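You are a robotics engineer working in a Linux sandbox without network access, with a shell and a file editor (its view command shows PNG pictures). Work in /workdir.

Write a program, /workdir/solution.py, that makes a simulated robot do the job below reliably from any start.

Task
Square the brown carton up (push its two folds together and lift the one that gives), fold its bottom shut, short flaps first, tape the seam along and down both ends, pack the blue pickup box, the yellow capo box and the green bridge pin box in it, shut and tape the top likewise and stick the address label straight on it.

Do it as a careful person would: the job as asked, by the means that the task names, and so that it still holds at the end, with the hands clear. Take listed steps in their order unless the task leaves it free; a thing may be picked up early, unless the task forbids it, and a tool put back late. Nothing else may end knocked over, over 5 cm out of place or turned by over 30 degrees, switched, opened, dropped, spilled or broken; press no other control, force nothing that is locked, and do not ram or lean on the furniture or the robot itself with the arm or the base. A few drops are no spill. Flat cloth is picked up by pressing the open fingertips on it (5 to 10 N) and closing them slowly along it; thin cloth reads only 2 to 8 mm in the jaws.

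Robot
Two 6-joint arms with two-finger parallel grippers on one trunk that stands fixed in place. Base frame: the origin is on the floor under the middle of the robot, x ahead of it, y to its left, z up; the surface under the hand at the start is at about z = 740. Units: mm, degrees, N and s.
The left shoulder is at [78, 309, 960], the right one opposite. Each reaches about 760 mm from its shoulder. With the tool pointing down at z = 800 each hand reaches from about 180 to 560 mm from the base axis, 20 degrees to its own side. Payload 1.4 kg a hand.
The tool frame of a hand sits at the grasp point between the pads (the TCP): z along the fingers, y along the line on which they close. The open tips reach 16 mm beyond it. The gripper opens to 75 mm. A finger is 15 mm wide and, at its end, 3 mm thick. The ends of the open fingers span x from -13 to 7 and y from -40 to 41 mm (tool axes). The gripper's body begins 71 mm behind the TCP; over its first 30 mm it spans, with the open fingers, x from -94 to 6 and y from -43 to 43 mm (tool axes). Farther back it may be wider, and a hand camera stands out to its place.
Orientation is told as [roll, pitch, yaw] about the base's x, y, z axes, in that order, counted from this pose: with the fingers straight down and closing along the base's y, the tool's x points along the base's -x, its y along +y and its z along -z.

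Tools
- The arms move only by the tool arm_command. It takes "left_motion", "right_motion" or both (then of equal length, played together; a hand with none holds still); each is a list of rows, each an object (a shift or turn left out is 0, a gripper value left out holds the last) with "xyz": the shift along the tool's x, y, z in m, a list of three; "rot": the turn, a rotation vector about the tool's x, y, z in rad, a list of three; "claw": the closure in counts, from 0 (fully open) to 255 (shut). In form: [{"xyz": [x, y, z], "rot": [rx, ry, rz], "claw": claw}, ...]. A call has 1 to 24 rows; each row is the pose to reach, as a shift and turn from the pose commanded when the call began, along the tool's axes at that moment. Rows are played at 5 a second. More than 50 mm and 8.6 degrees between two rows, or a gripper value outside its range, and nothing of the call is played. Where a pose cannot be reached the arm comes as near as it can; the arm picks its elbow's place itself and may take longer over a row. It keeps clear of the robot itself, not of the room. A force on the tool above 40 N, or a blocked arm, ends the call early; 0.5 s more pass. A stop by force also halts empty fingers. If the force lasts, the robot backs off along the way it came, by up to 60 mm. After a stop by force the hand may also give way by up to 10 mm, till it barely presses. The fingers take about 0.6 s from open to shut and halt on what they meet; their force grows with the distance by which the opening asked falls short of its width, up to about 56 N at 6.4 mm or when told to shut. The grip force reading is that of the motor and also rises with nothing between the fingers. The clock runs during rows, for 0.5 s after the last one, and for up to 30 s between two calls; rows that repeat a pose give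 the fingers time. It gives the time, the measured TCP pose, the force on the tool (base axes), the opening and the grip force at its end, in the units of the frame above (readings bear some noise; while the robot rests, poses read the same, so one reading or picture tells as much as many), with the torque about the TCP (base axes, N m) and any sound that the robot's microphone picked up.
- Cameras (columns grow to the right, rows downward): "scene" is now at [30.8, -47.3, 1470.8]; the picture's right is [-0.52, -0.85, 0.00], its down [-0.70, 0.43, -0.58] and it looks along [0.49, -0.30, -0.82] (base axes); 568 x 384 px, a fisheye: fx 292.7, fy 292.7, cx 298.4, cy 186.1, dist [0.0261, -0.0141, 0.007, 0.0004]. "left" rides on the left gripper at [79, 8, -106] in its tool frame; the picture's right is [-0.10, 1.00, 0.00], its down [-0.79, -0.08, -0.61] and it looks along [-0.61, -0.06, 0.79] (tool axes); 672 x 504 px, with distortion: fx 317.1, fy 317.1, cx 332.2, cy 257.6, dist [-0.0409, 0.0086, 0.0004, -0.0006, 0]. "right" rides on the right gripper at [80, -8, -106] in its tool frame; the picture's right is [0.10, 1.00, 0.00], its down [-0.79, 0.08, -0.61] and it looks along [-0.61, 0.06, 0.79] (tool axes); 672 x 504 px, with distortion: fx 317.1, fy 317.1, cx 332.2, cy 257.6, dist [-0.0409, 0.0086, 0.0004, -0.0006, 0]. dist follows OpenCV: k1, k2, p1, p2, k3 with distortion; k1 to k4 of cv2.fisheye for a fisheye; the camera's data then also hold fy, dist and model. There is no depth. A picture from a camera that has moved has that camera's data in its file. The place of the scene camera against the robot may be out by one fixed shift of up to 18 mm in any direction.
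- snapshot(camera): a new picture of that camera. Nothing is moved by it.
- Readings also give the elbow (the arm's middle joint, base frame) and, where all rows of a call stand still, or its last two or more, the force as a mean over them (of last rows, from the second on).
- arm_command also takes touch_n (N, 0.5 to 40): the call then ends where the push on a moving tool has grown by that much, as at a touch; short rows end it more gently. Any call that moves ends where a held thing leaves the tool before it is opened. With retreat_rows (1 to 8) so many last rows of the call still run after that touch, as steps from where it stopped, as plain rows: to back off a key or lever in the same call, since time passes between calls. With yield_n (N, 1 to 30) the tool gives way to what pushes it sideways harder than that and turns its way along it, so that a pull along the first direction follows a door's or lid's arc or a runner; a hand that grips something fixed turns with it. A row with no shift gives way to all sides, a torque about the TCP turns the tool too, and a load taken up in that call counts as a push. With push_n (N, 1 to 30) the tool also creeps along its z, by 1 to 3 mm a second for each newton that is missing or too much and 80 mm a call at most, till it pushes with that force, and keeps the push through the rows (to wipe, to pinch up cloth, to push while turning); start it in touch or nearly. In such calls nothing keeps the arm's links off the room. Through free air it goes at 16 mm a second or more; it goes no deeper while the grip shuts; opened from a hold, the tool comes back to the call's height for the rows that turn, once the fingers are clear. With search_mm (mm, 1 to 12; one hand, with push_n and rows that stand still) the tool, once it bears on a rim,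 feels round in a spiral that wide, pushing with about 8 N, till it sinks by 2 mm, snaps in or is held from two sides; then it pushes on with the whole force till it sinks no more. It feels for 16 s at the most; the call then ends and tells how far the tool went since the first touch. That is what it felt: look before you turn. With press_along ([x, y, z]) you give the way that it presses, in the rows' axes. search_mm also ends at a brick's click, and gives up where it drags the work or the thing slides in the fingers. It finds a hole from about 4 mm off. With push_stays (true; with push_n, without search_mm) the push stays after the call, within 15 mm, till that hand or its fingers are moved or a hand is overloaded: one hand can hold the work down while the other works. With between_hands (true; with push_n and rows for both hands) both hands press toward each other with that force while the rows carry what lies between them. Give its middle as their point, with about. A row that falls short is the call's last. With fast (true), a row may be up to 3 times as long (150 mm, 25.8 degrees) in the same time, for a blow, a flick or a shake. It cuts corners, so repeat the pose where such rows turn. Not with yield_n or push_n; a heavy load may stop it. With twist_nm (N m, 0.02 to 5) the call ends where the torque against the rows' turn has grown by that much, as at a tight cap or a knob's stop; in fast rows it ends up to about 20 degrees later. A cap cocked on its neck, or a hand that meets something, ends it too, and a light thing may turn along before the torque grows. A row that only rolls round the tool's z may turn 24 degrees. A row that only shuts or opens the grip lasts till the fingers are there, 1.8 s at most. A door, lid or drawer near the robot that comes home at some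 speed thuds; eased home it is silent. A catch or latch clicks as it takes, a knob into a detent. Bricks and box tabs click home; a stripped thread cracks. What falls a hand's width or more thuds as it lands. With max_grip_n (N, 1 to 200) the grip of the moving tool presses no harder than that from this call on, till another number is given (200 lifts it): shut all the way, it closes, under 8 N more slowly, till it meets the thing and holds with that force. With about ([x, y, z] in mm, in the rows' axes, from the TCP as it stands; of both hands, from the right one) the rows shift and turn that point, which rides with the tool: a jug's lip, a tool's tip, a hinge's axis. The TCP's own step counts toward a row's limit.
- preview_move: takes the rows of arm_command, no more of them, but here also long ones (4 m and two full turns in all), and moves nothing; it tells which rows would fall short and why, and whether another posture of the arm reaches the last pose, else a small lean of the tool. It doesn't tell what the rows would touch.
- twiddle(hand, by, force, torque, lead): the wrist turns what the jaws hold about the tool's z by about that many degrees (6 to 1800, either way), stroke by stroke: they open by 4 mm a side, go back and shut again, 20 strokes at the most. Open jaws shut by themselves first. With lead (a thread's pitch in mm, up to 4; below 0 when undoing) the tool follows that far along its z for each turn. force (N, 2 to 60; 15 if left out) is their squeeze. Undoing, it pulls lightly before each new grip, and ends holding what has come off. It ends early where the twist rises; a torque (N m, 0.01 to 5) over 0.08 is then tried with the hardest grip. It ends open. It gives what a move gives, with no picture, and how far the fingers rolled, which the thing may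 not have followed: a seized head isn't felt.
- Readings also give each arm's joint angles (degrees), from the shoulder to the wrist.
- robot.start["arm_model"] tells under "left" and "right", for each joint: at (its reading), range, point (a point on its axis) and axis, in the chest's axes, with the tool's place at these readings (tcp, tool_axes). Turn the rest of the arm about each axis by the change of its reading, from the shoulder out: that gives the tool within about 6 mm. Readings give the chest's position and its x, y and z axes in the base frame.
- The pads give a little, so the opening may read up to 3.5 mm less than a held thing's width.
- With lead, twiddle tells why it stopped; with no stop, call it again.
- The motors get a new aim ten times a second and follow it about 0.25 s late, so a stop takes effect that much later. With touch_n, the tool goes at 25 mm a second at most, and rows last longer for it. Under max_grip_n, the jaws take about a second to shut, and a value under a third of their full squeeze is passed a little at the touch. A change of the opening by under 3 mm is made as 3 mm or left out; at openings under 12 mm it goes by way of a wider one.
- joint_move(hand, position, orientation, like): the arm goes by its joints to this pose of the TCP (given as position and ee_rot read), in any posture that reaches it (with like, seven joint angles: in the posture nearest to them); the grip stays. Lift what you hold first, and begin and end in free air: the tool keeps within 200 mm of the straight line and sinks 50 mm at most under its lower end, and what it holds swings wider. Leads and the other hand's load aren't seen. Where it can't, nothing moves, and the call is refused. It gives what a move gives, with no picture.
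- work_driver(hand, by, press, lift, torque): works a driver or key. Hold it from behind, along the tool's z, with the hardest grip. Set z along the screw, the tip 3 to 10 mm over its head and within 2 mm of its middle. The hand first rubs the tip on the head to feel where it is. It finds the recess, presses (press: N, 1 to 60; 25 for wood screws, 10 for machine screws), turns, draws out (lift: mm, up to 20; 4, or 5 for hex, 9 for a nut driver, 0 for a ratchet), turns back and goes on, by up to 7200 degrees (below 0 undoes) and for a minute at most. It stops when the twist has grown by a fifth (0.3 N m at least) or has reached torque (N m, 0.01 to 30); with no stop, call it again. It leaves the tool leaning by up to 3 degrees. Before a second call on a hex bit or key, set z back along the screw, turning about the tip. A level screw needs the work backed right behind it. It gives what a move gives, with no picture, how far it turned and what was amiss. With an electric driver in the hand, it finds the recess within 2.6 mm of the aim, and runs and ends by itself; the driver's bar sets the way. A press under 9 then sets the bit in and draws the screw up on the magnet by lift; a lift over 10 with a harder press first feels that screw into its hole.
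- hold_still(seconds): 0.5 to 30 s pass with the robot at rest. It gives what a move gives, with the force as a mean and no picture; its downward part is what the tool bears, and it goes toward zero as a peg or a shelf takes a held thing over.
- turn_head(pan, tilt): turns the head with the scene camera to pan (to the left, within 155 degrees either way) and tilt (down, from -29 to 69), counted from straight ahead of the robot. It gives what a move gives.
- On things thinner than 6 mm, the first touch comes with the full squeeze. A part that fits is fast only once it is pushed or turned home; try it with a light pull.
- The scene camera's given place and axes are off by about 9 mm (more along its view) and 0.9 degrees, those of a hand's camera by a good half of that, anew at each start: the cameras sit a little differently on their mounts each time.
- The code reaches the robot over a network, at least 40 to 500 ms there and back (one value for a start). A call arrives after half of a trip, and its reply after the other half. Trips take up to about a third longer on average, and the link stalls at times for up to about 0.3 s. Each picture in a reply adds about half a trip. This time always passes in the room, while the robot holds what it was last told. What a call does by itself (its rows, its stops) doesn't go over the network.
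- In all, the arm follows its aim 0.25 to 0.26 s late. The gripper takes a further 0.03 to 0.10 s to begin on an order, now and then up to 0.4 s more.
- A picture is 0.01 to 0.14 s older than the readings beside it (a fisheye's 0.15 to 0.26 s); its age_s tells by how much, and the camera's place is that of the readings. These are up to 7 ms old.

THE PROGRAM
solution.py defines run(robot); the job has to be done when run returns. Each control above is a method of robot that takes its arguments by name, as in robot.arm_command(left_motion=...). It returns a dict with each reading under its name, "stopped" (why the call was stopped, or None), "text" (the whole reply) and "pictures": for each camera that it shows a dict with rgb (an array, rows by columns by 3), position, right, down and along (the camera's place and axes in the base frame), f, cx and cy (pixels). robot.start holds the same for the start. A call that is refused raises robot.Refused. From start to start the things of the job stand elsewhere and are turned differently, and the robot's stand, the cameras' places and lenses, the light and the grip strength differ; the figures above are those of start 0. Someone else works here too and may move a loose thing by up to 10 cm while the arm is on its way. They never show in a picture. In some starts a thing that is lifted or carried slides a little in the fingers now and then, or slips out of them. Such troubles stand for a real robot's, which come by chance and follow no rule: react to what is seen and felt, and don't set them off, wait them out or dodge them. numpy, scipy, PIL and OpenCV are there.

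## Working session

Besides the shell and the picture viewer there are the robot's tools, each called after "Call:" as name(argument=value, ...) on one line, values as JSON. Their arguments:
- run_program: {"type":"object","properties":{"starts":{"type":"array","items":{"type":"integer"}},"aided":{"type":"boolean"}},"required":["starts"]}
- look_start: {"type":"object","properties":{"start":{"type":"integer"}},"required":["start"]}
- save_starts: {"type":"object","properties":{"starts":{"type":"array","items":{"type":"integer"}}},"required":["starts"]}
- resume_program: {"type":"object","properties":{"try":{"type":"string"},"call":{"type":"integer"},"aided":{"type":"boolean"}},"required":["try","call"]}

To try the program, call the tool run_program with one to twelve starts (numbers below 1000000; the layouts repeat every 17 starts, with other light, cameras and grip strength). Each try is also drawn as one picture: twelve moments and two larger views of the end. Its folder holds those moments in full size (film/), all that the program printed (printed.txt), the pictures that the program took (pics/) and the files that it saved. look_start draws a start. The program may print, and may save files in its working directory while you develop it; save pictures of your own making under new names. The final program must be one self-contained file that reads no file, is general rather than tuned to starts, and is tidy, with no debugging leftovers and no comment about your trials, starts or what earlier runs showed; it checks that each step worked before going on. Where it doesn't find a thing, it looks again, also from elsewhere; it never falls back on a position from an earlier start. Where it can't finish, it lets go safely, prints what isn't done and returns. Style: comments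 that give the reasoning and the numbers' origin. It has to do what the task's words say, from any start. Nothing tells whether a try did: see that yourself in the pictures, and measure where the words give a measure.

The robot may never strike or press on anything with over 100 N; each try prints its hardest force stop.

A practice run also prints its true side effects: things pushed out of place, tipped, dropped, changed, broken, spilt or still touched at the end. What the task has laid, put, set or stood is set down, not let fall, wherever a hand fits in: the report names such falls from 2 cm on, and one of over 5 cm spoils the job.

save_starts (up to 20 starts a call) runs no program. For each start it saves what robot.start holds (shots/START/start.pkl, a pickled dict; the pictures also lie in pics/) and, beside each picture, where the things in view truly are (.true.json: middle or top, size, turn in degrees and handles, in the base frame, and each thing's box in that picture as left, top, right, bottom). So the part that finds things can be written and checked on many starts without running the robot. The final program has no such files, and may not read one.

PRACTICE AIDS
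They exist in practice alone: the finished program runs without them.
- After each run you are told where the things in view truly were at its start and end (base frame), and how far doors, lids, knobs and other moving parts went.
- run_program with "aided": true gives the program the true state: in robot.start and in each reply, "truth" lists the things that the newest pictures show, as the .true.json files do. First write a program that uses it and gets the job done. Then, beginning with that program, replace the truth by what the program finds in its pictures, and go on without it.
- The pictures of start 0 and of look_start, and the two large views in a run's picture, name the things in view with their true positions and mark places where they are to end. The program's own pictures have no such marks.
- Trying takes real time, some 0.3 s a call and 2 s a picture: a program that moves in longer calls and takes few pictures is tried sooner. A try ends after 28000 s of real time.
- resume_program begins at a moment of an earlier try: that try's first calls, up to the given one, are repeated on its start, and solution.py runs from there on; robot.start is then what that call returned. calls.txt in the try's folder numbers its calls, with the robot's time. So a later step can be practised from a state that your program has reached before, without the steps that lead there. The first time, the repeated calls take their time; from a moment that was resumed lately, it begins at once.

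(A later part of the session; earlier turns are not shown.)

```bash
cd /workdir; cat src/d_things.py src/e_bench.py
```

```text
# ------------------------------------------------------------ finding the things
# Each finder returns what it found, or None. near is where the thing was last; without it, or if the
# thing is no longer there, the whole of the area is searched.

BOXES = {"blue pickup box": (100, 52, 36), "yellow capo box": (95, 48, 28), "green bridge pin box": (70, 42, 26)}
LABEL, LABEL_HEIGHT = (76, 114, 0.2), 75.0
AREA = ((170, -750), (760, 350))    # what the arms reach of the table
SURE = 0.6      # a fit is believed if this share of its rim is seen; true ones have 0.8 or more, false ones 0.4


def yaw_of(R):
    return atan2d(R[1, 0], R[0, 0])


def find_box(views, name, others, near=None, floor=TABLE):
    """A box standing on any of its faces, with x along its length and z up."""
    paint, size = name.split()[0], BOXES[name]

    def place(sides, starts, rise=2.0):
        def model(x):
            return [Block([x[0], x[1], floor + sides[2] / 2 + x[3]], rot_z(x[2]), sides)]
        x, share = best_fit(model, ([*start, 0] for start in starts), [7, 7, 14, rise], views, [paint], others, 7)
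        DEV.note('box', name, sides, x, round(share, 2))  #dev
        return share, model(x)[0] if share else None

    best = place(2 * near.half, [[*near.p[:2], yaw_of(near.R)]]) if near else (0, None)
    for i, j, k in ((0, 1, 2), (0, 2, 1), (1, 2, 0)):
        if best[0] < 0.75:
            sides = (size[i], size[j], size[k])
            plan = [Block([0, 0, floor + sides[2] / 2], np.eye(3), sides)]
            starts = candidates(views, paint, plan, *AREA, np.arange(0, 180, 12), others, 3)
            best = max(best, place(sides, starts), key=lambda found: found[0])
    return best[1] if best[0] > SURE else None


def loose_flaps(carton, taped):
    """The flaps that are neither taped down nor under the carton."""
    return [key for key in carton.flaps if key[1] not in taped and carton.flap(*key).p[2] > TABLE + 45]


def fit_carton(views, like, taped, others, wide):
    """The carton near the one given, up to about wide mm and half as many degrees off; and its share."""
    flaps = loose_flaps(like, taped)

    def carton(x):
        bent = Carton(like.p, like.R, x[4], {**like.flaps, **dict(zip(flaps, x[5:]))})
        return bent.set_down(x[:2], rot_z(x[2]) @ rot_x(like.roll), x[3])

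    shear = 0.2 if like.square < 8 else 1.0 if taped else 0.6 * wide
    x, share = fit(lambda x: carton(x).blocks(), [*like.middle[:2], yaw_of(like.R), 0, like.square, *map(like.flaps.get, flaps)],
                   [wide, wide, wide / 2.5, 1.5, shear] + [4] * len(flaps), views, ["card"], others, 12)
    return carton(x), share


def flap_angle(views, carton, key, others):
    """The angle at which a flap's edges show best; where little shows, it stays as expected."""
    def merit(angle):
        blocks = carton.bent({key: angle}).blocks()
        outlines = [Outline(view, blocks, others, 12, 4 + list(carton.flaps).index(key)) for view in views]
        # An upright flap's side edges run along those of its neighbours, and so tell less than its tip.
        return sum(np.where(abs(o.local[:, 0]) < 1, 1, 0.3) @ np.log((STRAY + o.edges(["card"], 3, 1)[1][:, 0]) / 0.15)
                   for o in outlines if len(o.block)) - abs(angle - carton.flaps[key]) / 15
    return max(np.arange(-12.0, 101, 4), key=merit)


def find_carton(views, likes, taped, others, anywhere=False):
    """The carton, in one of the states that are expected, else shifted or rolled over."""
    def refined(like, wide):
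        carton, share = fit_carton(views, like, taped, others, wide)
        if share > 0.3:
            for key in loose_flaps(carton, taped):
                if key[1] == carton.upper_end and carton.roll in (UPRIGHT, BOTTOM_UP):
                    carton = carton.bent({key: flap_angle(views, carton, key, others)})
            carton, share = fit_carton(views, carton, taped, others, 5)
        DEV.note('carton', round(share, 2), carton.middle, carton.roll)  #dev
        return carton, share

    def elsewhere(like):
        skin = (np.vstack([block.skin() for block in like.blocks()]) - like.middle) @ rot_z(yaw_of(like.R))
        plan = [Block([0, 0, like.middle[2]], np.eye(3), 2 * np.percentile(abs(skin), 95, axis=0))]
        return [like.placed(*place) for place in candidates(views, "card", plan, (200, -450), (680, 150), np.arange(-135, -30, 9), others, 2)]

    def guesses():
        yield from () if anywhere else likes
        for like in likes:
            yield from elsewhere(like)
        last = likes[-1]
        if last.roll == LYING and not taped:
            yield from (guess for square in (2, 30, 55, 80) for guess in elsewhere(last.folded(square)))
        if last.square > 50:
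            yield from (guess for roll in (90, 180, 270) for guess in elsewhere(last.placed(0, 0, -90, last.roll + roll)))

    best = (None, 0.0)
    for guess in guesses():
        best = max(best, refined(guess, 10), key=lambda found: found[1])
        if best[1] > 0.8:
            break
    return best[0] if best[1] > SURE else None


def gun_marks(gun):
    """What the fits know of the gun: the top of its roll, hub, knob and roller, and the handle."""
    def at(x, y, z):
        return gun.p + gun.R @ [x, y, z]
    return [Disc(at(*ROLL[:2], 24), gun.R, 53), Disc(at(*ROLL[:2], 24.5), gun.R, 37), Disc(at(*ROLL[:2], 28.5), gun.R, 13.8),
            Disc(at(1, 0, 24.5), gun.R, ROLLER), Block(at(-228, 33, 0), gun.R, [130, 21, 29])]


GUN_PAINTS = ["card", "red", "red", "dark", "red"]


def find_gun(views, others, near=None):
    """The gun lying on its plate."""
    def lying(x):
        return Pose(np.array([x[0], x[1], TABLE + 28 + x[3]]) - rot_z(x[2]) @ ROLL, rot_z(x[2]))

    def starts():
        if near:
            yield [*(near.p + near.R @ ROLL)[:2], yaw_of(near.R), 0]
        red = [Block([0, 0, TABLE + 45], np.eye(3), [62, 62, 1]), Block([-126, -27, 0], np.eye(3), [130, 24, 1])]
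        for start in candidates(views, "red", red, *AREA, np.arange(-180, 180, 8), others, 3):
            yield [*start, 0]

    x, share = best_fit(lambda x: gun_marks(lying(x)), starts(), [7, 7, 4, 2], views, GUN_PAINTS, others, 7, 0.7)
    DEV.note('gun', x, round(share, 2))  #dev
    return lying(x) if share > SURE else None


def find_label(views, others, near=None):
    """The label on its feeder, with y pointing away from its free end."""
    def model(x):
        return [Block([x[0], x[1], TABLE + LABEL_HEIGHT + x[3]], rot_z(x[2]), LABEL)]

    def starts():
        if near:
            yield [*near.p[:2], yaw_of(near.R), 0]
        for start in candidates(views, "white", model([0, 0, 0, 0]), (420, -150), AREA[1], np.arange(-150, -29, 8), others, 3):
            yield [*start, 0]

    x, share = best_fit(model, starts(), [6, 6, 5, 2], views, ["white"], others, 7)
    DEV.note('label', x, round(share, 2))  #dev
    return model(x)[0] if share > SURE + 0.1 else None


def feeder_under(label):
    return Block(label.at(y=27, z=-LABEL_HEIGHT / 2), label.R, [120, 118, LABEL_HEIGHT])


def find_leaflet(spots, views):
    """The leaflet behind the carton. Its plane, leaning back by 27 degrees, holds most of the raised spots."""
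    spots = spots[(spots[:, 2] > TABLE + 20) & (spots[:, 0] > 400) & (spots[:, 1] < 250) & (spots[:, 1] > -650)]
    best = (0, None, None)
    for yaw in np.arange(-120, -60, 1.0):
        depth = spots @ rot_z(yaw) @ rot_x(-27)[:, 1]
        on = abs(depth - depth[:, None]) < 4
        best = max(best, (on.sum(1).max(), yaw, spots[on[on.sum(1).argmax()]]), key=lambda found: found[0])
    _, yaw, on = best
    across, depth = np.median(on @ rot_z(yaw) @ rot_x(-27), 0)[:2]

    def model(x):
        R = rot_z(yaw) @ rot_x(-27)
        middle = R @ [across + x[0], depth + x[1], (TABLE + 133 - depth * R[2, 1]) / R[2, 2]]
        return [Block(middle, rot_z(x[2]) @ R, [420, 2, 297])]

    x, share = best_fit(model, ([shift, 0, 0] for shift in (40, 80, 0, 120)), [20, 3, 2], views, ["white"], step=25, ample=0.6)
    DEV.note('leaflet', x, round(share, 2))  #dev
    return model(x)[0]


def find_station(views, others):
    """x of the table's front edge and y of the station's left border, from the blue mat beyond that border."""
    blue, cells = from_above(views, "blue mat", TABLE, (130, -50), (620, 500), others)
    along = np.median(blue[cells[:, 0, 0] > 400], 0)
    j = 5 + np.argmax([np.minimum(along[j:j + 5], 0.6).mean() - along[:j].max() - along[j - 5:j].mean() for j in range(5, len(along) - 5)])
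    strip = blue[:, j + 1:j + 5].mean(1)
    i = np.argmax(np.convolve(strip, np.ones(6) / 6, "valid") > 0.4)
    return cells[i, 0, 0] - 12, cells[0, j, 1] - 10


# ------------------------------------------------------- the robot at its bench

STATION = 816.0     # from the station's left border to its right one


def stowed(arm):
    """A pose beside the trunk, from which the arm hides nothing of the table."""
    return Pose([90, -560 * arm.side, 950], rpy(0, 0, -120 if arm.side > 0 else 85))


def lookout(arm):
    """A pose from which a hand's camera sees the carton from its side, and the head's camera sees past the arm."""
    eye, target = ((220, -500, 1060), (430, -250, 820)) if arm.side > 0 else ((200, 300, 1080), (430, -100, 800))
    return aimed(eye, target, 0, arm)


def leaning(toward, by, camera):
    """Tool axes with the fingers leaning from straight down, and the camera on the given side."""
    return axes(sind(by) * unit(toward) - cosd(by) * Z, np.asarray(camera, float))


def touching(spot, inward, R):
    """The pose at which the foremost edge of the shut fingertips meets a face at this spot."""
    return tip_at(spot - (abs(inward @ R[:, :2]) @ [7.5, 3]) * inward, R)


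class Bench:
    """What is known of the things on the table, the looks that keep it true, and moves that keep clear of them."""

    def __init__(self, robot):
        self.body = Body(robot)
        self.left, self.right = self.body.arms
        self.carton = self.expected = None      # as last seen, and as the step under way is to leave it
        self.taped = set()                      # its ends that are
        self.boxes, self.packed = {}, []        # the boxes that stand somewhere; the names of those in the carton
        self.gun = self.gun_home = self.held = None     # held: the gun's pose in the right hand, while it is there
        self.label = self.feeder = self.leaflet = None
        self.front = self.border = None         # x of the table's edge, y of the station's left border

    def other(self, arm):
        return self.left if arm is self.right else self.right

    def shape(self, arm, width=None):
        return Shape(arm, arm.width if width is None else width, arm.load)

    def things(self, without=()):
        """Blocks for all that stands in the station, other than the carton and what is in it."""
        blocks = [box for name, box in self.boxes.items() if name not in (*without, *self.packed)]
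        blocks += [block for name, block in (("feeder", self.feeder), ("leaflet", self.leaflet)) if block and name not in without]
        return blocks + (gun_blocks(self.gun) if self.gun and not self.held and "gun" not in without else [])

    def neighbours(self):
        """Blocks for the stations on both sides: low things from just beyond the borders, and leaflets like ours."""
        sides = ((self.border, 1), (self.border - STATION, -1))
        return ([Block([self.front + 300, y + 230 * out, TABLE + 25], np.eye(3), [600, 400, 50]) for y, out in sides] +
                [Block([self.leaflet.p[0], y + 280 * out, self.leaflet.p[2]], rot_z(-90) @ rot_x(-27), [500, 60, 297]) for y, out in sides])

    def around(self, carton=None, without=(), other=None):
        """The obstacles: the things, the carton (as it is, or as given) and maybe another arm."""
        return Obstacles(self.things(without) + self.neighbours() + (carton or self.carton).blocks(without), other)

    # ---------------------------------------------------------------- moving

    def travel(self, goals, widths=None, exact=True):
        """Takes arms by free ways to their goals, one after the other."""
        for arm, goal in goals.items():
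            other = self.other(arm)
            shape = self.shape(arm, max((widths or {}).get(arm, 0), arm.width))
            if arm is next(iter(goals)) and len(goals) > 1 and Obstacles([], (self.shape(other), other.goal)).spare(shape, goal) < -3:
                self.travel({other: lookout(other)}, exact=False)
            if max(arm.goal.apart(goal)) > 3 or widths:
                arm.trim = np.zeros(6)
                rows = route(shape, self.around(other=(self.shape(other), other.goal)), arm.goal, goal)
                self.body.play({arm: rows + rows[-1:]}, widths)
        if exact:
            self.body.settle(*goals)

    def approach(self, poses, widths, recheck=None):
        """Brings hands just short of a thing, looks whether it is still there, and corrects them by what is seen.

        poses is a function that gives each hand's pose from what is known at the time.
        """
        self.travel(poses(), widths, exact=False)
        (recheck or self.recheck_carton)(self.glance(*poses()))
        self.body.move(poses(), speed=60)
        self.body.settle(*poses())

    def seize(self, arm, what, least, most, **options):
        """Shuts the jaws, and makes sure by their opening that the thing is between them."""
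        self.body.grip({arm: 0}, **options)
        if arm.width > most:
            self.body.grip({arm: 0})
        DEV.note('seize', what, arm.width, self.body.reply[arm.name + '_grip_force'])  #dev
        if not least <= arm.width <= most:
            raise Trouble(f"the {arm.name} hand has no proper hold of the {what}")

    # ---------------------------------------------------------------- looking

    def glance(self, *arms):
        return [self.body.look(name) for name in ("scene", *(arm.name for arm in arms))]

    def look_from(self, arm, eyes, target):
        """A list with a picture of the target from the first of the eyes that the hand's camera gets to, or an empty one."""
        other = self.other(arm)
        shape, around = self.shape(arm), self.around(other=(self.shape(other), other.goal))
        for eye, roll in itertools.product(eyes, (0, 30, -30, 60, -60)):
            pose = aimed(eye, target, roll, arm)
            if arm.room(pose) > 6 and around.spare(shape, pose) > 20:
                self.travel({arm: pose}, exact=False)
                return [self.body.look(arm.name)]
        return []

    def survey(self):
        """Calibrates the arms and cameras, and finds everything."""
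        body = self.body
        body.take(body.robot.turn_head(pan=-15, tilt=55))
        body.play({arm: arm.swing(arm.goal, stowed(arm)) for arm in body.arms})
        views = [body.look("scene")]
        for arm in body.arms:
            for sight in SURVEY[arm.name]:
                pose = aimed(*sight, arm)
                body.play({arm: arm.swing(arm.goal, pose) + [pose]})
                views.append(body.look(arm.name))
            body.play({arm: arm.swing(arm.goal, stowed(arm))})
        spots = calibrate(body, views)
        self.carton = Carton([400, -150, TABLE + CARD], rot_z(-90), 2)
        self.update(views, guess=True)
        # The pictures alone leave the height of it all open by some millimetres; the table settles it.
        heights = [box.p[2] - box.half[2] for box in self.boxes.values()] + [self.carton.lowest - 1]
        error = (np.median(heights) - TABLE) * Z
        body.head = (body.head[0] - error @ views[0].given.R, body.head[1])
        for arm in body.arms:
            arm.shift = arm.shift - error
            arm.goal = arm.pose
        for view in views:
            view.p = view.p - error
        self.update(views)
        self.leaflet = find_leaflet(spots - error, views)
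        self.front, self.border = find_station(views, self.things())
        DEV.surveyed(self, error)  #dev

    def update(self, views, guess=False):
        """Finds all things anew. Those that don't show are taken to be where they were. Tells if the carton showed."""
        carton = find_carton(views, [like for like in (self.expected, self.carton) if like], self.taped, self.things(), guess)
        self.carton, self.expected = carton or self.carton, None if carton else self.expected
        walls = self.carton.blocks()
        for name in BOXES:
            if name not in self.packed:
                box = find_box(views, name, walls + self.things([name]), self.boxes.get(name))
                self.boxes.update({name: box} if box else {})
        self.gun = find_gun(views, walls + self.things(["gun"]), self.gun) or self.gun
        self.gun_home = self.gun_home or self.gun
        if self.label or not self.feeder:
            self.label = find_label(views, walls + self.things(["feeder"]), self.label) or self.label
            self.feeder = self.label and feeder_under(self.label)
        return bool(carton)

    def watch(self, thoroughly=False):
        """Steps back and looks at the station from three sides; if that won't do, from more."""
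        self.travel({arm: lookout(arm) for arm in self.body.arms}, exact=False)
        self.body.pin_down()
        views = self.glance(*self.body.arms)
        if thoroughly or not self.update(views):
            for arm, eyes, target in ((self.left, ((330, 160, 1130), (280, 200, 1130)), (500, 20, 760)),
                                      (self.right, ((350, -480, 1120), (300, -450, 1130)), (480, -440, 760))):
                views += self.look_from(arm, eyes, target)
                self.travel({arm: lookout(arm)}, exact=False)
            if not self.update(views):
                raise Trouble("the carton is not to be seen")
        DEV.watched(self, 'watch')  #dev
        return views

    def recheck_carton(self, views, strict=True):
        """Corrects the carton's place by pictures from close by."""
        hand = self.right.pose
        carried = gun_blocks(Pose(hand.p + hand.R @ self.held.p, hand.R @ self.held.R)) if self.held else []
        carton, share = fit_carton(views, self.carton, self.taped, self.things() + carried, 6)
        shift = np.linalg.norm(carton.middle - self.carton.middle)
        DEV.note('recheck', round(share, 2), carton.middle - self.carton.middle)  #dev
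        if share > SURE - 0.1 and shift < 22:
            self.carton = carton
        elif strict:
            raise Trouble("the carton is not where it was")
        DEV.watched(self, 'close')  #dev

    def spot(self, carton, y, yaws):
        """A free place for the standing carton, near y and to where the arms work best.

        yaws gives its yaw at 350, 400 and 450 mm from the robot.
        """
        things = self.things()

        def cost(carton):
            low = np.vstack([carton.wall(side).skin() for side in carton.SIDES])
            return (abs(carton.middle[0] - 415) / 150 + max(0, 362 - carton.middle[0]) / 20 + abs(carton.middle[1] - y) / 90 +
                    max(0, self.front - 5 - low[:, 0].min()) / 12 + max(0, 14 - room_between(carton.blocks(), [self.leaflet])) / 5 +
                    max(0, 45 - room_between(carton.blocks(), [b for b in things if b is not self.leaflet])) / 35)

        return min((carton.placed(x, y + shift, np.interp(x, (350, 400, 450), yaws))
                    for x in range(345, 500, 10) for shift in range(-30, 61, 15)), key=cost)
```

```bash
cd /workdir; cat src/f_carton.py
```

```text
# ------------------------------------------------------ work on the carton

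# Where the carton stands for each kind of work: its y, and its yaws for Bench.spot. Elsewhere a wrist
# comes to its limit, or an arm too near the other one.
FOR_SHORT_FLAPS, FOR_LONG_FLAPS, FOR_TAPE = (-205, (-78, -78, -78)), (-245, (-88, -80, -78)), (-215, (-70, -61, -55))


def pinching(arm, flap, end, slant, along, depth, back=0):
    """The pose at which a hand holds a long flap: coming from its own side, slanted to the flap's edge."""
    inward, u = -end * flap.R[:, 1], flap.R[:, 0] * arm.side * np.sign(flap.R[1, 0])
    return Pose(flap.p - (along + 10 * back) * u + (depth - FLAP / 2 - back * (depth + 22)) * inward,
                axes(cosd(slant) * u + sind(slant) * inward, cosd(slant) * inward - sind(slant) * u))


def off_place(carton, goal):
    """How far the carton is from the goal, in mm; a degree counts as three."""
    return max(np.linalg.norm((carton.middle - goal.middle)[:2]), 3 * abs(yaw_of(carton.R) - yaw_of(goal.R)))


class Folder(Bench):
    """The steps that square, turn and fold the carton."""

    @property
    def weight(self):
        """Of the carton with what is in it (N)."""
        return 1.0 + 1.3 * len(self.packed)

    def square_up(self):
        """Pushes the folds together, lifts the right one, and bends it far over: a crease gives back 50 degrees."""
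        body, left, right = self.body, self.left, self.right
        u, start = self.carton.R[:, 0], max(2, min(self.carton.square, 80))

        def at(angle):
            """The carton on its way up; it is pushed to the right to make room for the left hand."""
            return Carton(self.carton.p + 85 * u * np.clip((angle - 88) / 4, 0, 1), self.carton.R, angle)

        def hold(angle, force, y, roll, R):
            # The left fingers lean toward the carton, so that only their lowest edge meets the fold:
            # on the upper layer, a push would hold the carton shut.
            late, raised = np.clip((angle - 88) / 4, 0, 1), np.clip((angle - 65) / 20, 0, 1)
            tip = at(angle).at(-LONG / 2 - 4 - 2 * raised, y, 3 - CARD + 18 * raised)
            down = np.clip((60 - angle) / 3, 0, 7) * (force > 0)
            return tip_at(tip, R @ rpy(-roll - late * (57 - roll), 0, 0)).pushing(force * u - down * Z, tip)

        def lead(angle, force, y, R):
            # The fold lies against the side of the right fingers, 18 mm up, where they are 10 mm from
            # their middle; from 110 degrees on, their tip bears on the wall.
            depth = np.clip(angle / 5, 4, 18)
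            out = CARD + 3 + depth * max(0.385, -cosd(angle) / sind(angle))
            tip = at(angle).at(LONG / 2 + WIDE * cosd(angle) + out, y, WIDE * sind(angle) - depth)
            along = unit(at(angle).at(-LONG / 2, y) - tip) - np.clip((angle - 100) / 50, 0, 1) * Z
            return tip_at(tip, R).pushing(force * unit(along), tip)

        near = {a: self.around(at(a)) for a in (2, 46, 88, 92, 135)}
        options = []
        for y, roll, pitch, yaw in itertools.product((0, -25, 25, -42, 42), (43, 37, 31), (0, 10, 20), (0, 12, -12)):
            way = (y, roll, self.carton.R @ rot_z(90 + yaw) @ rot_y(-pitch))
            stations = [(hold(2, 0, *way).shifted(-8 * u + 30 * Z), near[2]), (hold(2, 30, *way), near[88]),
                        (hold(92, 6, *way), near[92])]
            options.append((abs(y) / 300 + pitch / 100 + abs(yaw) / 100 + (43 - roll) / 40,
                            self.shape(left, 0), stations, way))
        by_left = best_of(options, "hold the left fold")
        options = []
        for pitch, yaw in itertools.product((0, 15, 28, -12), (0, 15, -15)):
            way = (by_left[0], self.carton.R @ rot_z(90 + yaw) @ rpy(0, -pitch, 0))
            stations = [(lead(a, f, *way), near[a]) for a, f in ((2, 30), (46, 10), (88, 5), (92, 5), (135, 8))]
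            options.append((abs(pitch) / 100 + abs(yaw) / 100, self.shape(right, 0), stations, way))
        by_right = best_of(options, "lead the right fold")

        def beside(up):
            return {left: hold(start, 0, *by_left).shifted(-8 * u + up * Z), right: lead(start, 0, *by_right).shifted(10 * u + up * Z)}

        def push(*steps):
            """Goes through (angle, force) steps, each but the first with the number of rows that it takes."""
            rows = [row for a, b in zip(steps, steps[1:]) for row in np.linspace(a[:2], b[:2], b[2] + 1)[1:]]
            body.play({left: [hold(a, f * (0.7 if a > 40 else 1), *by_left) for a, f in rows],
                       right: [lead(a, f, *by_right) for a, f in rows]})

        def span():
            return np.linalg.norm(np.subtract(*(arm.pose.p + TIP * arm.pose.R[:, 2] for arm in body.arms)))

        self.approach(lambda: beside(30), {left: 0, right: 0})
        self.expected = at(92).folded(85)
        body.move(beside(3), speed=30)
        body.settle(left, right, within=2)
        body.move({left: hold(start, 0, *by_left).shifted(-2 * Z).pushing(2 * u), right: lead(start, 2, *by_right)}, speed=15)
        if start < 30:
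            push((start, 2), (start, 10, 4), (start + 9, 13, 5), (start + 9, 13, 2))
            flat_span = span()
            for force in (28, 33, 36) if start < 12 else ():    # it takes 18 to 26 N to get the folds off dead centre
                push((11, 13), (13, force, 7), (13, force, 2), (24, 18, 4), (36, 13, 5), (36, 13, 1))
                DEV.note(force, round(span() - flat_span, 1))  #dev
                if span() < flat_span - 11:     # open to 36 degrees, the folds are 17 mm nearer
                    break
                push((36, 13), (11, 13, 9))
            else:
                if start < 12:
                    raise Trouble("the carton does not open")
        push((max(start, 36), 13 if start < 30 else 3), (max(start, 54), 6, 6), (88, 3, 12), (92, 3, 9), (120, 4, 10),
             (137, 6, 7), (137, 10, 4), (132, 3, 4), (92, 0, 10))
        body.move({left: left.goal.shifted(-25 * u + 15 * Z), right: right.goal.shifted(40 * u + 10 * Z)}, speed=60)

    # ---------------------------------------------------------------- turning

    def slide(self, goal):
        """Moves the carton over the table between the fingertips, low down, where they don't skew it."""
        body, sense = self.body, np.sign(turn_of(goal.R @ self.carton.R.T)[2])
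        way = self.carton.way_to(goal, 12)
        near = [(carton, self.around(carton)) for carton in way[::4]]

        def press(arm, carton, gap, lean, aside, follow):
            wall = carton.wall(arm.name)
            spot = wall.at(z=-CARD / 2) + wall.R[:, :2] @ (-np.round(wall.R[2, :2]) * (wall.half[:2] - 32))
            spot = spot + 32 * sense * arm.side * np.cross(Z, carton.R[:, 0])       # off the middle, to turn it
            u = rot_z(aside) @ (follow * carton.R[:, 0] + (1 - follow) * way[6].R[:, 0])
            return touching(spot, wall.R[:, 2], leaning(-arm.side * u, lean, np.cross(u, Z))).shifted(-gap * wall.R[:, 2])

        hows = {}
        for arm in body.arms:
            shape = self.shape(arm, 0)
            hows[arm] = best_of([(abs(how[0] - 32) / 60 + abs(how[1]) / 100 + (1 - how[2]) / 10, shape,
                                  [(press(arm, carton, 0, *how), around) for carton, around in near] +
                                  [(press(arm, carton, 15, *how), around) for carton, around in (near[0], near[-1])], how)
                                 for how in itertools.product((26, 32, 40, 50, 62), (0, 15, -15, 30, -30, -45), (1, 0.5, 0))],
                                "slide the carton")
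        self.approach(lambda: {arm: press(arm, self.carton, 15, *how) for arm, how in hows.items()}, dict.fromkeys(hows, 0))
        self.expected = goal = self.carton.set_down(goal.middle, goal.R)
        way = self.carton.way_to(goal, 8 + int(off_place(self.carton, goal) / 12))
        body.move({arm: press(arm, way[0], -5, *how) for arm, how in hows.items()}, speed=30)
        body.play({arm: [press(arm, carton, -5, *how).pushing(1.5 * self.weight * carton.wall(arm.name).R[:, 2])
                         for carton in way[:1] * 2 + way + way[-1:]] for arm, how in hows.items()})
        body.move({arm: press(arm, goal, 15, *how) for arm, how in hows.items()}, speed=40)

    def stand_up(self, may_slide):
        """Takes the lying carton by the upper flap of its bottom, and rolls it over onto its top flaps.

        The flap's crease would not bear the carton, so its far edge stays on the table all the way. Where
        the hand can't get at the flap, the carton is only slid to a better place.
        """
        body, arm, key = self.body, self.left, ("back", -1)
        goal = self.spot(self.carton.placed(0, 0, 0, BOTTOM_UP), *FOR_SHORT_FLAPS)
        bends = np.interp(range(25), (0, 16, 24), (25, 25, 0))      # the hand leads by what the crease gives

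        def grasp(carton, bend, back, slant, along):
            flap, u = carton.flap(*key, -bend), carton.R[:, 0]
            inward = flap.R[:, 1]
            return Pose(flap.p + along * u + (18 - FLAP / 2 - 40 * back) * inward - back * 10 * u,
                        axes(cosd(slant) * u + sind(slant) * inward, inward))

        def entry(carton, back, *how):
            return Pose(grasp(carton, -carton.flaps[key], back, *how).p, grasp(carton, bends[0], back, *how).R)

        options, shape, things = [], self.shape(arm, 30), self.things()
        places = [self.carton.placed(goal.middle[0] + dx, goal.middle[1] + dy, yaw)
                  for dx in (-25, 0, 25) for dy in (-20, 15) for yaw in (-108, -98, -88)] if may_slide else []
        for first in [self.carton] + places:
            way = first.way_to(goal, 6)
            near = [self.around(carton, [key]) for carton in way]
            cost = off_place(first, self.carton) / 2000 + 0.3 * (first is not self.carton)
            cost += np.linalg.norm((first.middle - goal.middle)[:2]) / 400
            cost += max(0, 10 - min(room_between(carton.blocks(), things) for carton in way)) / 8
            for how in itertools.product((22, 30, 40, 50), (0, -20, -40)):
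                stations = [(entry(first, back, *how), near[0]) for back in (1, 0)] + [(grasp(goal, 0, 1, *how), near[-1])]
                stations += [(grasp(carton, bend, 0, *how), around) for carton, bend, around in zip(way, bends[::4], near)]
                options.append((cost + abs(how[1] + 20) / 150 + abs(how[0] - 30) / 60, shape, stations, (first, *how)))
        first, *how = best_of(options, "stand the carton up")
        if first is not self.carton:
            return self.slide(first)
        self.approach(lambda: {arm: entry(self.carton, 1, *how)}, {arm: 40})
        body.move({arm: entry(self.carton, 0, *how)}, speed=50)
        body.move({arm: grasp(self.carton, bends[0], 0, *how)}, speed=30, widths={arm: 0})
        self.seize(arm, "flap", 1.2, 6)
        self.expected = goal = self.carton.set_down(goal.middle, goal.R)
        body.play({arm: [grasp(carton, bend, 0, *how).pushing(0.6 * Z) for carton, bend in zip(self.carton.way_to(goal, 24), bends)]})
        body.move({arm: [grasp(goal, 0, 0, *how)] * 3})
        body.grip({arm: 24})
        body.move({arm: grasp(goal, 0, 1, *how)}, speed=60)

    def tip_over(self, toward):
        """Turns the carton a quarter about its length, on the shortest way toward the given roll.

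        The fingertips squeeze its ends 6 cm off its middle of mass, on the side that is to come up, so it
        swings round by its own weight as they lift it.
        """
        body, force = self.body, 5.0
        roll = self.carton.roll + (90 if (toward - self.carton.roll) % 360 == 90 else -90)
        goal = self.spot(self.carton.placed(0, 0, 0, toward), *FOR_SHORT_FLAPS)
        yaw = yaw_of(goal.R) if roll % 180 else (yaw_of(goal.R) + yaw_of(self.carton.R)) / 2
        goal = self.carton.placed(*goal.middle[:2], yaw, roll)
        pivot = goal.R[2, 1:] * [48, 60] - self.carton.R[2, 1:] * [32, 8]
        near = [(carton, self.around(carton)) for carton in self.carton.way_to(goal, 3)]

        def press(arm, carton, gap, lean, aside, spin):
            inward = -arm.side * carton.R[:, 0]
            spot = carton.middle + carton.R @ [arm.side * (LONG / 2 + CARD), *pivot]
            R = leaning(rot_z(aside) @ inward, lean, np.cross(carton.R[:, 0], Z)) @ rot_z(spin)
            return touching(spot, inward, R).shifted(-gap * inward)

        hows = {}
        for arm in body.arms:
            shape = self.shape(arm, 0)
            hows[arm] = best_of([(abs(how[0] - 45) / 60 + abs(abs(how[1]) - 15) / 100 + abs(how[2]) / 300, shape,
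                                  [(press(arm, carton, 0, *how), around) for carton, around in near] +
                                  [(press(arm, carton, 15, *how), around) for carton, around in (near[0], near[-1])], how)
                                 for how in itertools.product((32, 40, 50, 60), (0, 15, -15, 30, -30, -40, -50), (0, 30, -30))],
                                "turn the carton")
        self.approach(lambda: {arm: press(arm, self.carton, 15, *how) for arm, how in hows.items()}, dict.fromkeys(hows, 0))
        self.expected, first = goal, self.carton
        steps = [(first, 0, newtons) for newtons in np.linspace(0, force, 5)]
        steps += [(carton, lift, force) for carton, lift in zip(first.way_to(goal, 24), np.interp(range(25), (0, 8, 18, 24), (0, 8, 8, 0)))]
        steps += [(goal, -3, newtons) for newtons in np.linspace(force, 0, 6)]
        body.move({arm: press(arm, first, -2, *how) for arm, how in hows.items()}, speed=30)
        body.play({arm: [press(arm, carton, -2, *how).shifted(lift * Z).pushing(-newtons * arm.side * carton.R[:, 0] + 0.06 * lift * Z)
                         for carton, lift, newtons in steps] for arm, how in hows.items()})
        body.move({arm: press(arm, goal, 15, *how) for arm, how in hows.items()}, speed=40)

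    # ---------------------------------------------------------------- folding

    def drag(self, arm, grasp, goal):
        """Moves the carton to the goal by a flap. grasp gives the hand's pose for any place of the carton."""
        goal = self.carton.set_down(goal.middle, goal.R)
        if off_place(self.carton, goal) > 12:
            self.expected = goal
            lift = self.weight / 3 * Z      # lightened, it drags less on the soft arm
            self.body.move({arm: [grasp(carton).pushing(lift) for carton in self.carton.way_to(goal, 4)] + [grasp(goal)]}, speed=40, spin=15)
            self.body.settle(arm, within=4)
            self.carton = goal

    def fold_short(self, arm):
        """Folds the short flap on this arm's side, while the other hand holds the near long flap.

        As long as the carton is a mere tube, a push anywhere but right beside the held wall would shear it.
        """
        body, other, end, held = self.body, self.other(arm), self.carton.upper_end, self.carton.near_side
        key, shape, tube = (held, end), self.shape(other, 30), not self.taped
        goal = self.spot(self.carton, *FOR_SHORT_FLAPS)
        later = self.spot(self.carton, *FOR_LONG_FLAPS) if arm is self.left else goal
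        places = [(carton, self.around(carton, [key])) for carton in (self.carton, goal, later)]

        def grasp(carton, back=0, how=None):
            return pinching(other, carton.flap(*key), end, *(how or hold), 18, back)

        hold = best_of([(abs(how[0] - 45) / 100 + abs((70 if arm is self.right else 88) - how[1]) / 60, shape,
                         [(grasp(carton, back, how), around) for carton, around in places for back in (0, 1)], how)
                        for how in itertools.product((22, 30, 38, 45, 55, 65, 78, 90), (50, 70, 88))], "hold a flap")
        self.approach(lambda: {other: grasp(self.carton, 1)}, {other: 34})
        body.move({other: grasp(self.carton)}, speed=60)
        self.seize(other, "flap", 1.2, 6)
        self.drag(other, grasp, goal)
        holding, start = other.goal, max(0, self.carton.flaps[arm.name, end])
        inward, near = -arm.side * self.carton.R[:, 0], -self.carton.wall(held).R[:, 2]

        def bent(angle):
            square = np.interp(angle, (0, 25), (self.carton.square, 89))
            return self.carton.folded(square, held).bent({(arm.name, end): angle})

        def on_flap(angle, force, lean, pitch, spin):
            flap, late = bent(angle).flap(arm.name, end), np.interp(angle, (55, 100), (0, 1))
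            lean = np.interp(angle, (100, 140), (lean, 0.7 * lean))
            R = axes(np.tan(np.radians([lean, pitch])) @ [inward, -near] - Z, near) @ rot_z(-late * spin * arm.side)
            beside = max((11 if tube else 35) + np.tan(np.radians(pitch)) * (FLAP + 4 - 62 * cosd(angle)),
                         np.interp(angle + 12 * arm.side, (45, 100, 120, 150), (0, 90, 90, 65)))
            spot = flap.at(x=np.sign(flap.R[:, 0] @ near) * (WIDE / 2 - beside), y=end * (62 - FLAP / 2), z=-CARD / 2)
            return touching(spot, flap.R[:, 2], R).pushing(force * flap.R[:, 2], spot)

        def push(poses):
            body.play({arm: poses, other: [holding.pushing(-pose.force * [1, 1, 0], pose.p) for pose in poses]})
            DEV.watched(self, 'push', arm)  #dev

        shape = self.shape(arm, 0)
        around = {a: self.around(bent(max(a, 0)), other=(self.shape(other), holding)) for a in (-18, 15, 45, 70, 90, 115, 130, 147)}
        how = best_of([(abs(how[0] - 15) / 60 + how[1] / 30 + abs(how[2] - 90) / 200, shape,
                        [(on_flap(a, 5 * (a > 0), *how), room) for a, room in around.items()], how)
                       for how in itertools.product((5, 15, 25, 30, 35), (0, 4, 8, 12, 18, 24), (90, 70, 110))], "fold a short flap")
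        self.approach(lambda: {arm: on_flap(min(start, self.carton.flaps[arm.name, end]) - 18, 0, *how)}, {arm: 0})
        self.expected = bent(85)
        push([on_flap(a, np.interp(a, (start, start + 35), (1, 5.5)), *how) for a in np.arange(start - 14, 99, 4.5)])
        # The flap's corners catch on the rim unless the carton is square within 3 degrees: rock it through that.
        along = self.carton.R[:, 0] * np.sign(near @ np.cross(Z, self.carton.R[:, 0]))
        push([on_flap(102, 5, *how).pushing(n * along) for n in (1, 2, 2, 0, -2, -2, 0, 2, 2, 1)])
        push([on_flap(a, 5, *how) for a in (*range(105, 150, 5), 148, 148)])
        push([on_flap(a, np.interp(a, (80, 145), (0, 4)), *how) for a in range(140, 60, -10)])
        body.move({arm: arm.goal.shifted(30 * Z)})
        self.carton = self.expected
        if arm is self.left:
            self.travel({arm: lookout(arm)}, exact=False)
            self.drag(other, grasp, later)
        body.grip({other: 30})
        body.move({other: grasp(self.carton, 1)}, speed=60)

    def crease(self, side):
        """Squeezes a folded short flap against its wall, so that it stays down by itself.

        A crease keeps about half of its greatest bend. The jaws stand astride the wall, so the carton
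        feels no push.
        """
        body, arm, end = self.body, self.right, self.carton.upper_end
        key = (side, end)

        def astride(depth, gap, width, lean, across):
            wall = self.carton.wall(side)
            far, hinge = wall.R[:, 0] * np.sign(wall.R[0, 0]), self.carton.flap(*key, 0).at(y=-end * FLAP / 2)
            return tip_at(hinge + across * far - depth * Z + (width / 2 - CARD / 2 - gap) * wall.R[:, 2], leaning(far, lean, -far))

        shape, around = self.shape(arm, 52), self.around(without=[key])
        how = best_of([(how[0] / 100 + abs(how[1]) / 200, shape,
                        [(astride(depth, 5, 52, *how), around) for depth in (-50, 30)] + [(astride(30, 0, 10, *how), around)], how)
                       for how in itertools.product((0, 8, 16, 24), range(-30, 31, 10))], "crease a flap")
        self.approach(lambda: {arm: astride(-50, 6, 52, *how)}, {arm: 52})
        self.expected = self.carton.bent({key: 92})
        body.move({arm: [astride(depth, 6, 52, *how).pushing(-force * Z) for depth, force in ((-25, 0), (0, 7), (15, 7), (30, 6))]}, speed=35)
        DEV.watched(self, 'astride', arm)  #dev
        if arm.pose.p[2] > arm.goal.p[2] + 20:
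            raise Trouble("the fingers don't get down astride the wall")
        for width, force in ((36, 4), (14, 3)):
            body.move({arm: astride(30, 0, width, *how).pushing(-force * Z)}, speed=20, widths={arm: width})
        body.move({arm: astride(30, 6, 52, *how).pushing(-2 * Z)}, speed=40, widths={arm: 52})
        body.move({arm: astride(-40, 6, 52, *how)}, speed=60)

    def fold_long(self, side):
        """Takes a long flap by its left corner and rolls it down. By the near one, it then drags the carton to be taped.

        The crease yields at 0.5 N m, which would tip the carton over. Pressed down with 8 N, 6 cm
        inside the wall, the carton stands firm, and the table takes all of the load.
        """
        body, arm, end = self.body, self.left, self.carton.upper_end
        key = (side, end)
        goal = self.spot(self.carton, *FOR_TAPE) if side == self.carton.near_side else self.carton

        def grasp(carton, angle, force, back, slant):
            pose, wall = pinching(arm, carton.flap(*key, angle), end, slant, LONG / 2 - 14 + 42 * back, 12), carton.wall(side)
            return pose.pushing(-force * Z, pose.p + (64 - (pose.p - wall.p) @ wall.R[:, 2]) * wall.R[:, 2])

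        shape, before, after = self.shape(arm, 30), self.around(without=[key]), self.around(goal, [key])
        slant = best_of([(abs(slant - 22) / 50, shape,
                          [(grasp(self.carton, *step, slant), before) for step in ((None, 0, 1), (None, 0, 0), (35, 8, 0), (55, 8, 0))] +
                          [(grasp(self.carton, 84, 8, 0, slant), Obstacles([]))] + [(grasp(goal, 50, 0, back, slant), after) for back in (0, 1)],
                          slant) for slant in (22, 15, 8, 30)], "hold a long flap")
        self.approach(lambda: {arm: grasp(self.carton, None, 0, 1, slant)}, {arm: 34})
        body.move({arm: grasp(self.carton, None, 0, 0, slant)}, speed=50)
        self.seize(arm, "flap", 1.2, 6)
        first = self.carton.flaps[key]
        self.carton = self.carton.bent({key: 48})
        body.play({arm: [grasp(self.carton, a, min(8, 1 + (a - first) / 4), 0, slant) for a in (*np.arange(first + 5, 87, 5), 88, 88, 88)]})
        DEV.watched(self, 'rolled', arm)  #dev
        body.play({arm: [grasp(self.carton, a, max(0, a - 54) / 4, 0, slant) for a in (*range(80, 54, -5), 52, 52)]})
        if side == self.carton.near_side:
            self.drag(arm, lambda carton: grasp(carton, 52, 0, 0, slant), goal)
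        body.grip({arm: 30})
        body.move({arm: grasp(self.carton, 50, 0, 1, slant)}, speed=60)
```

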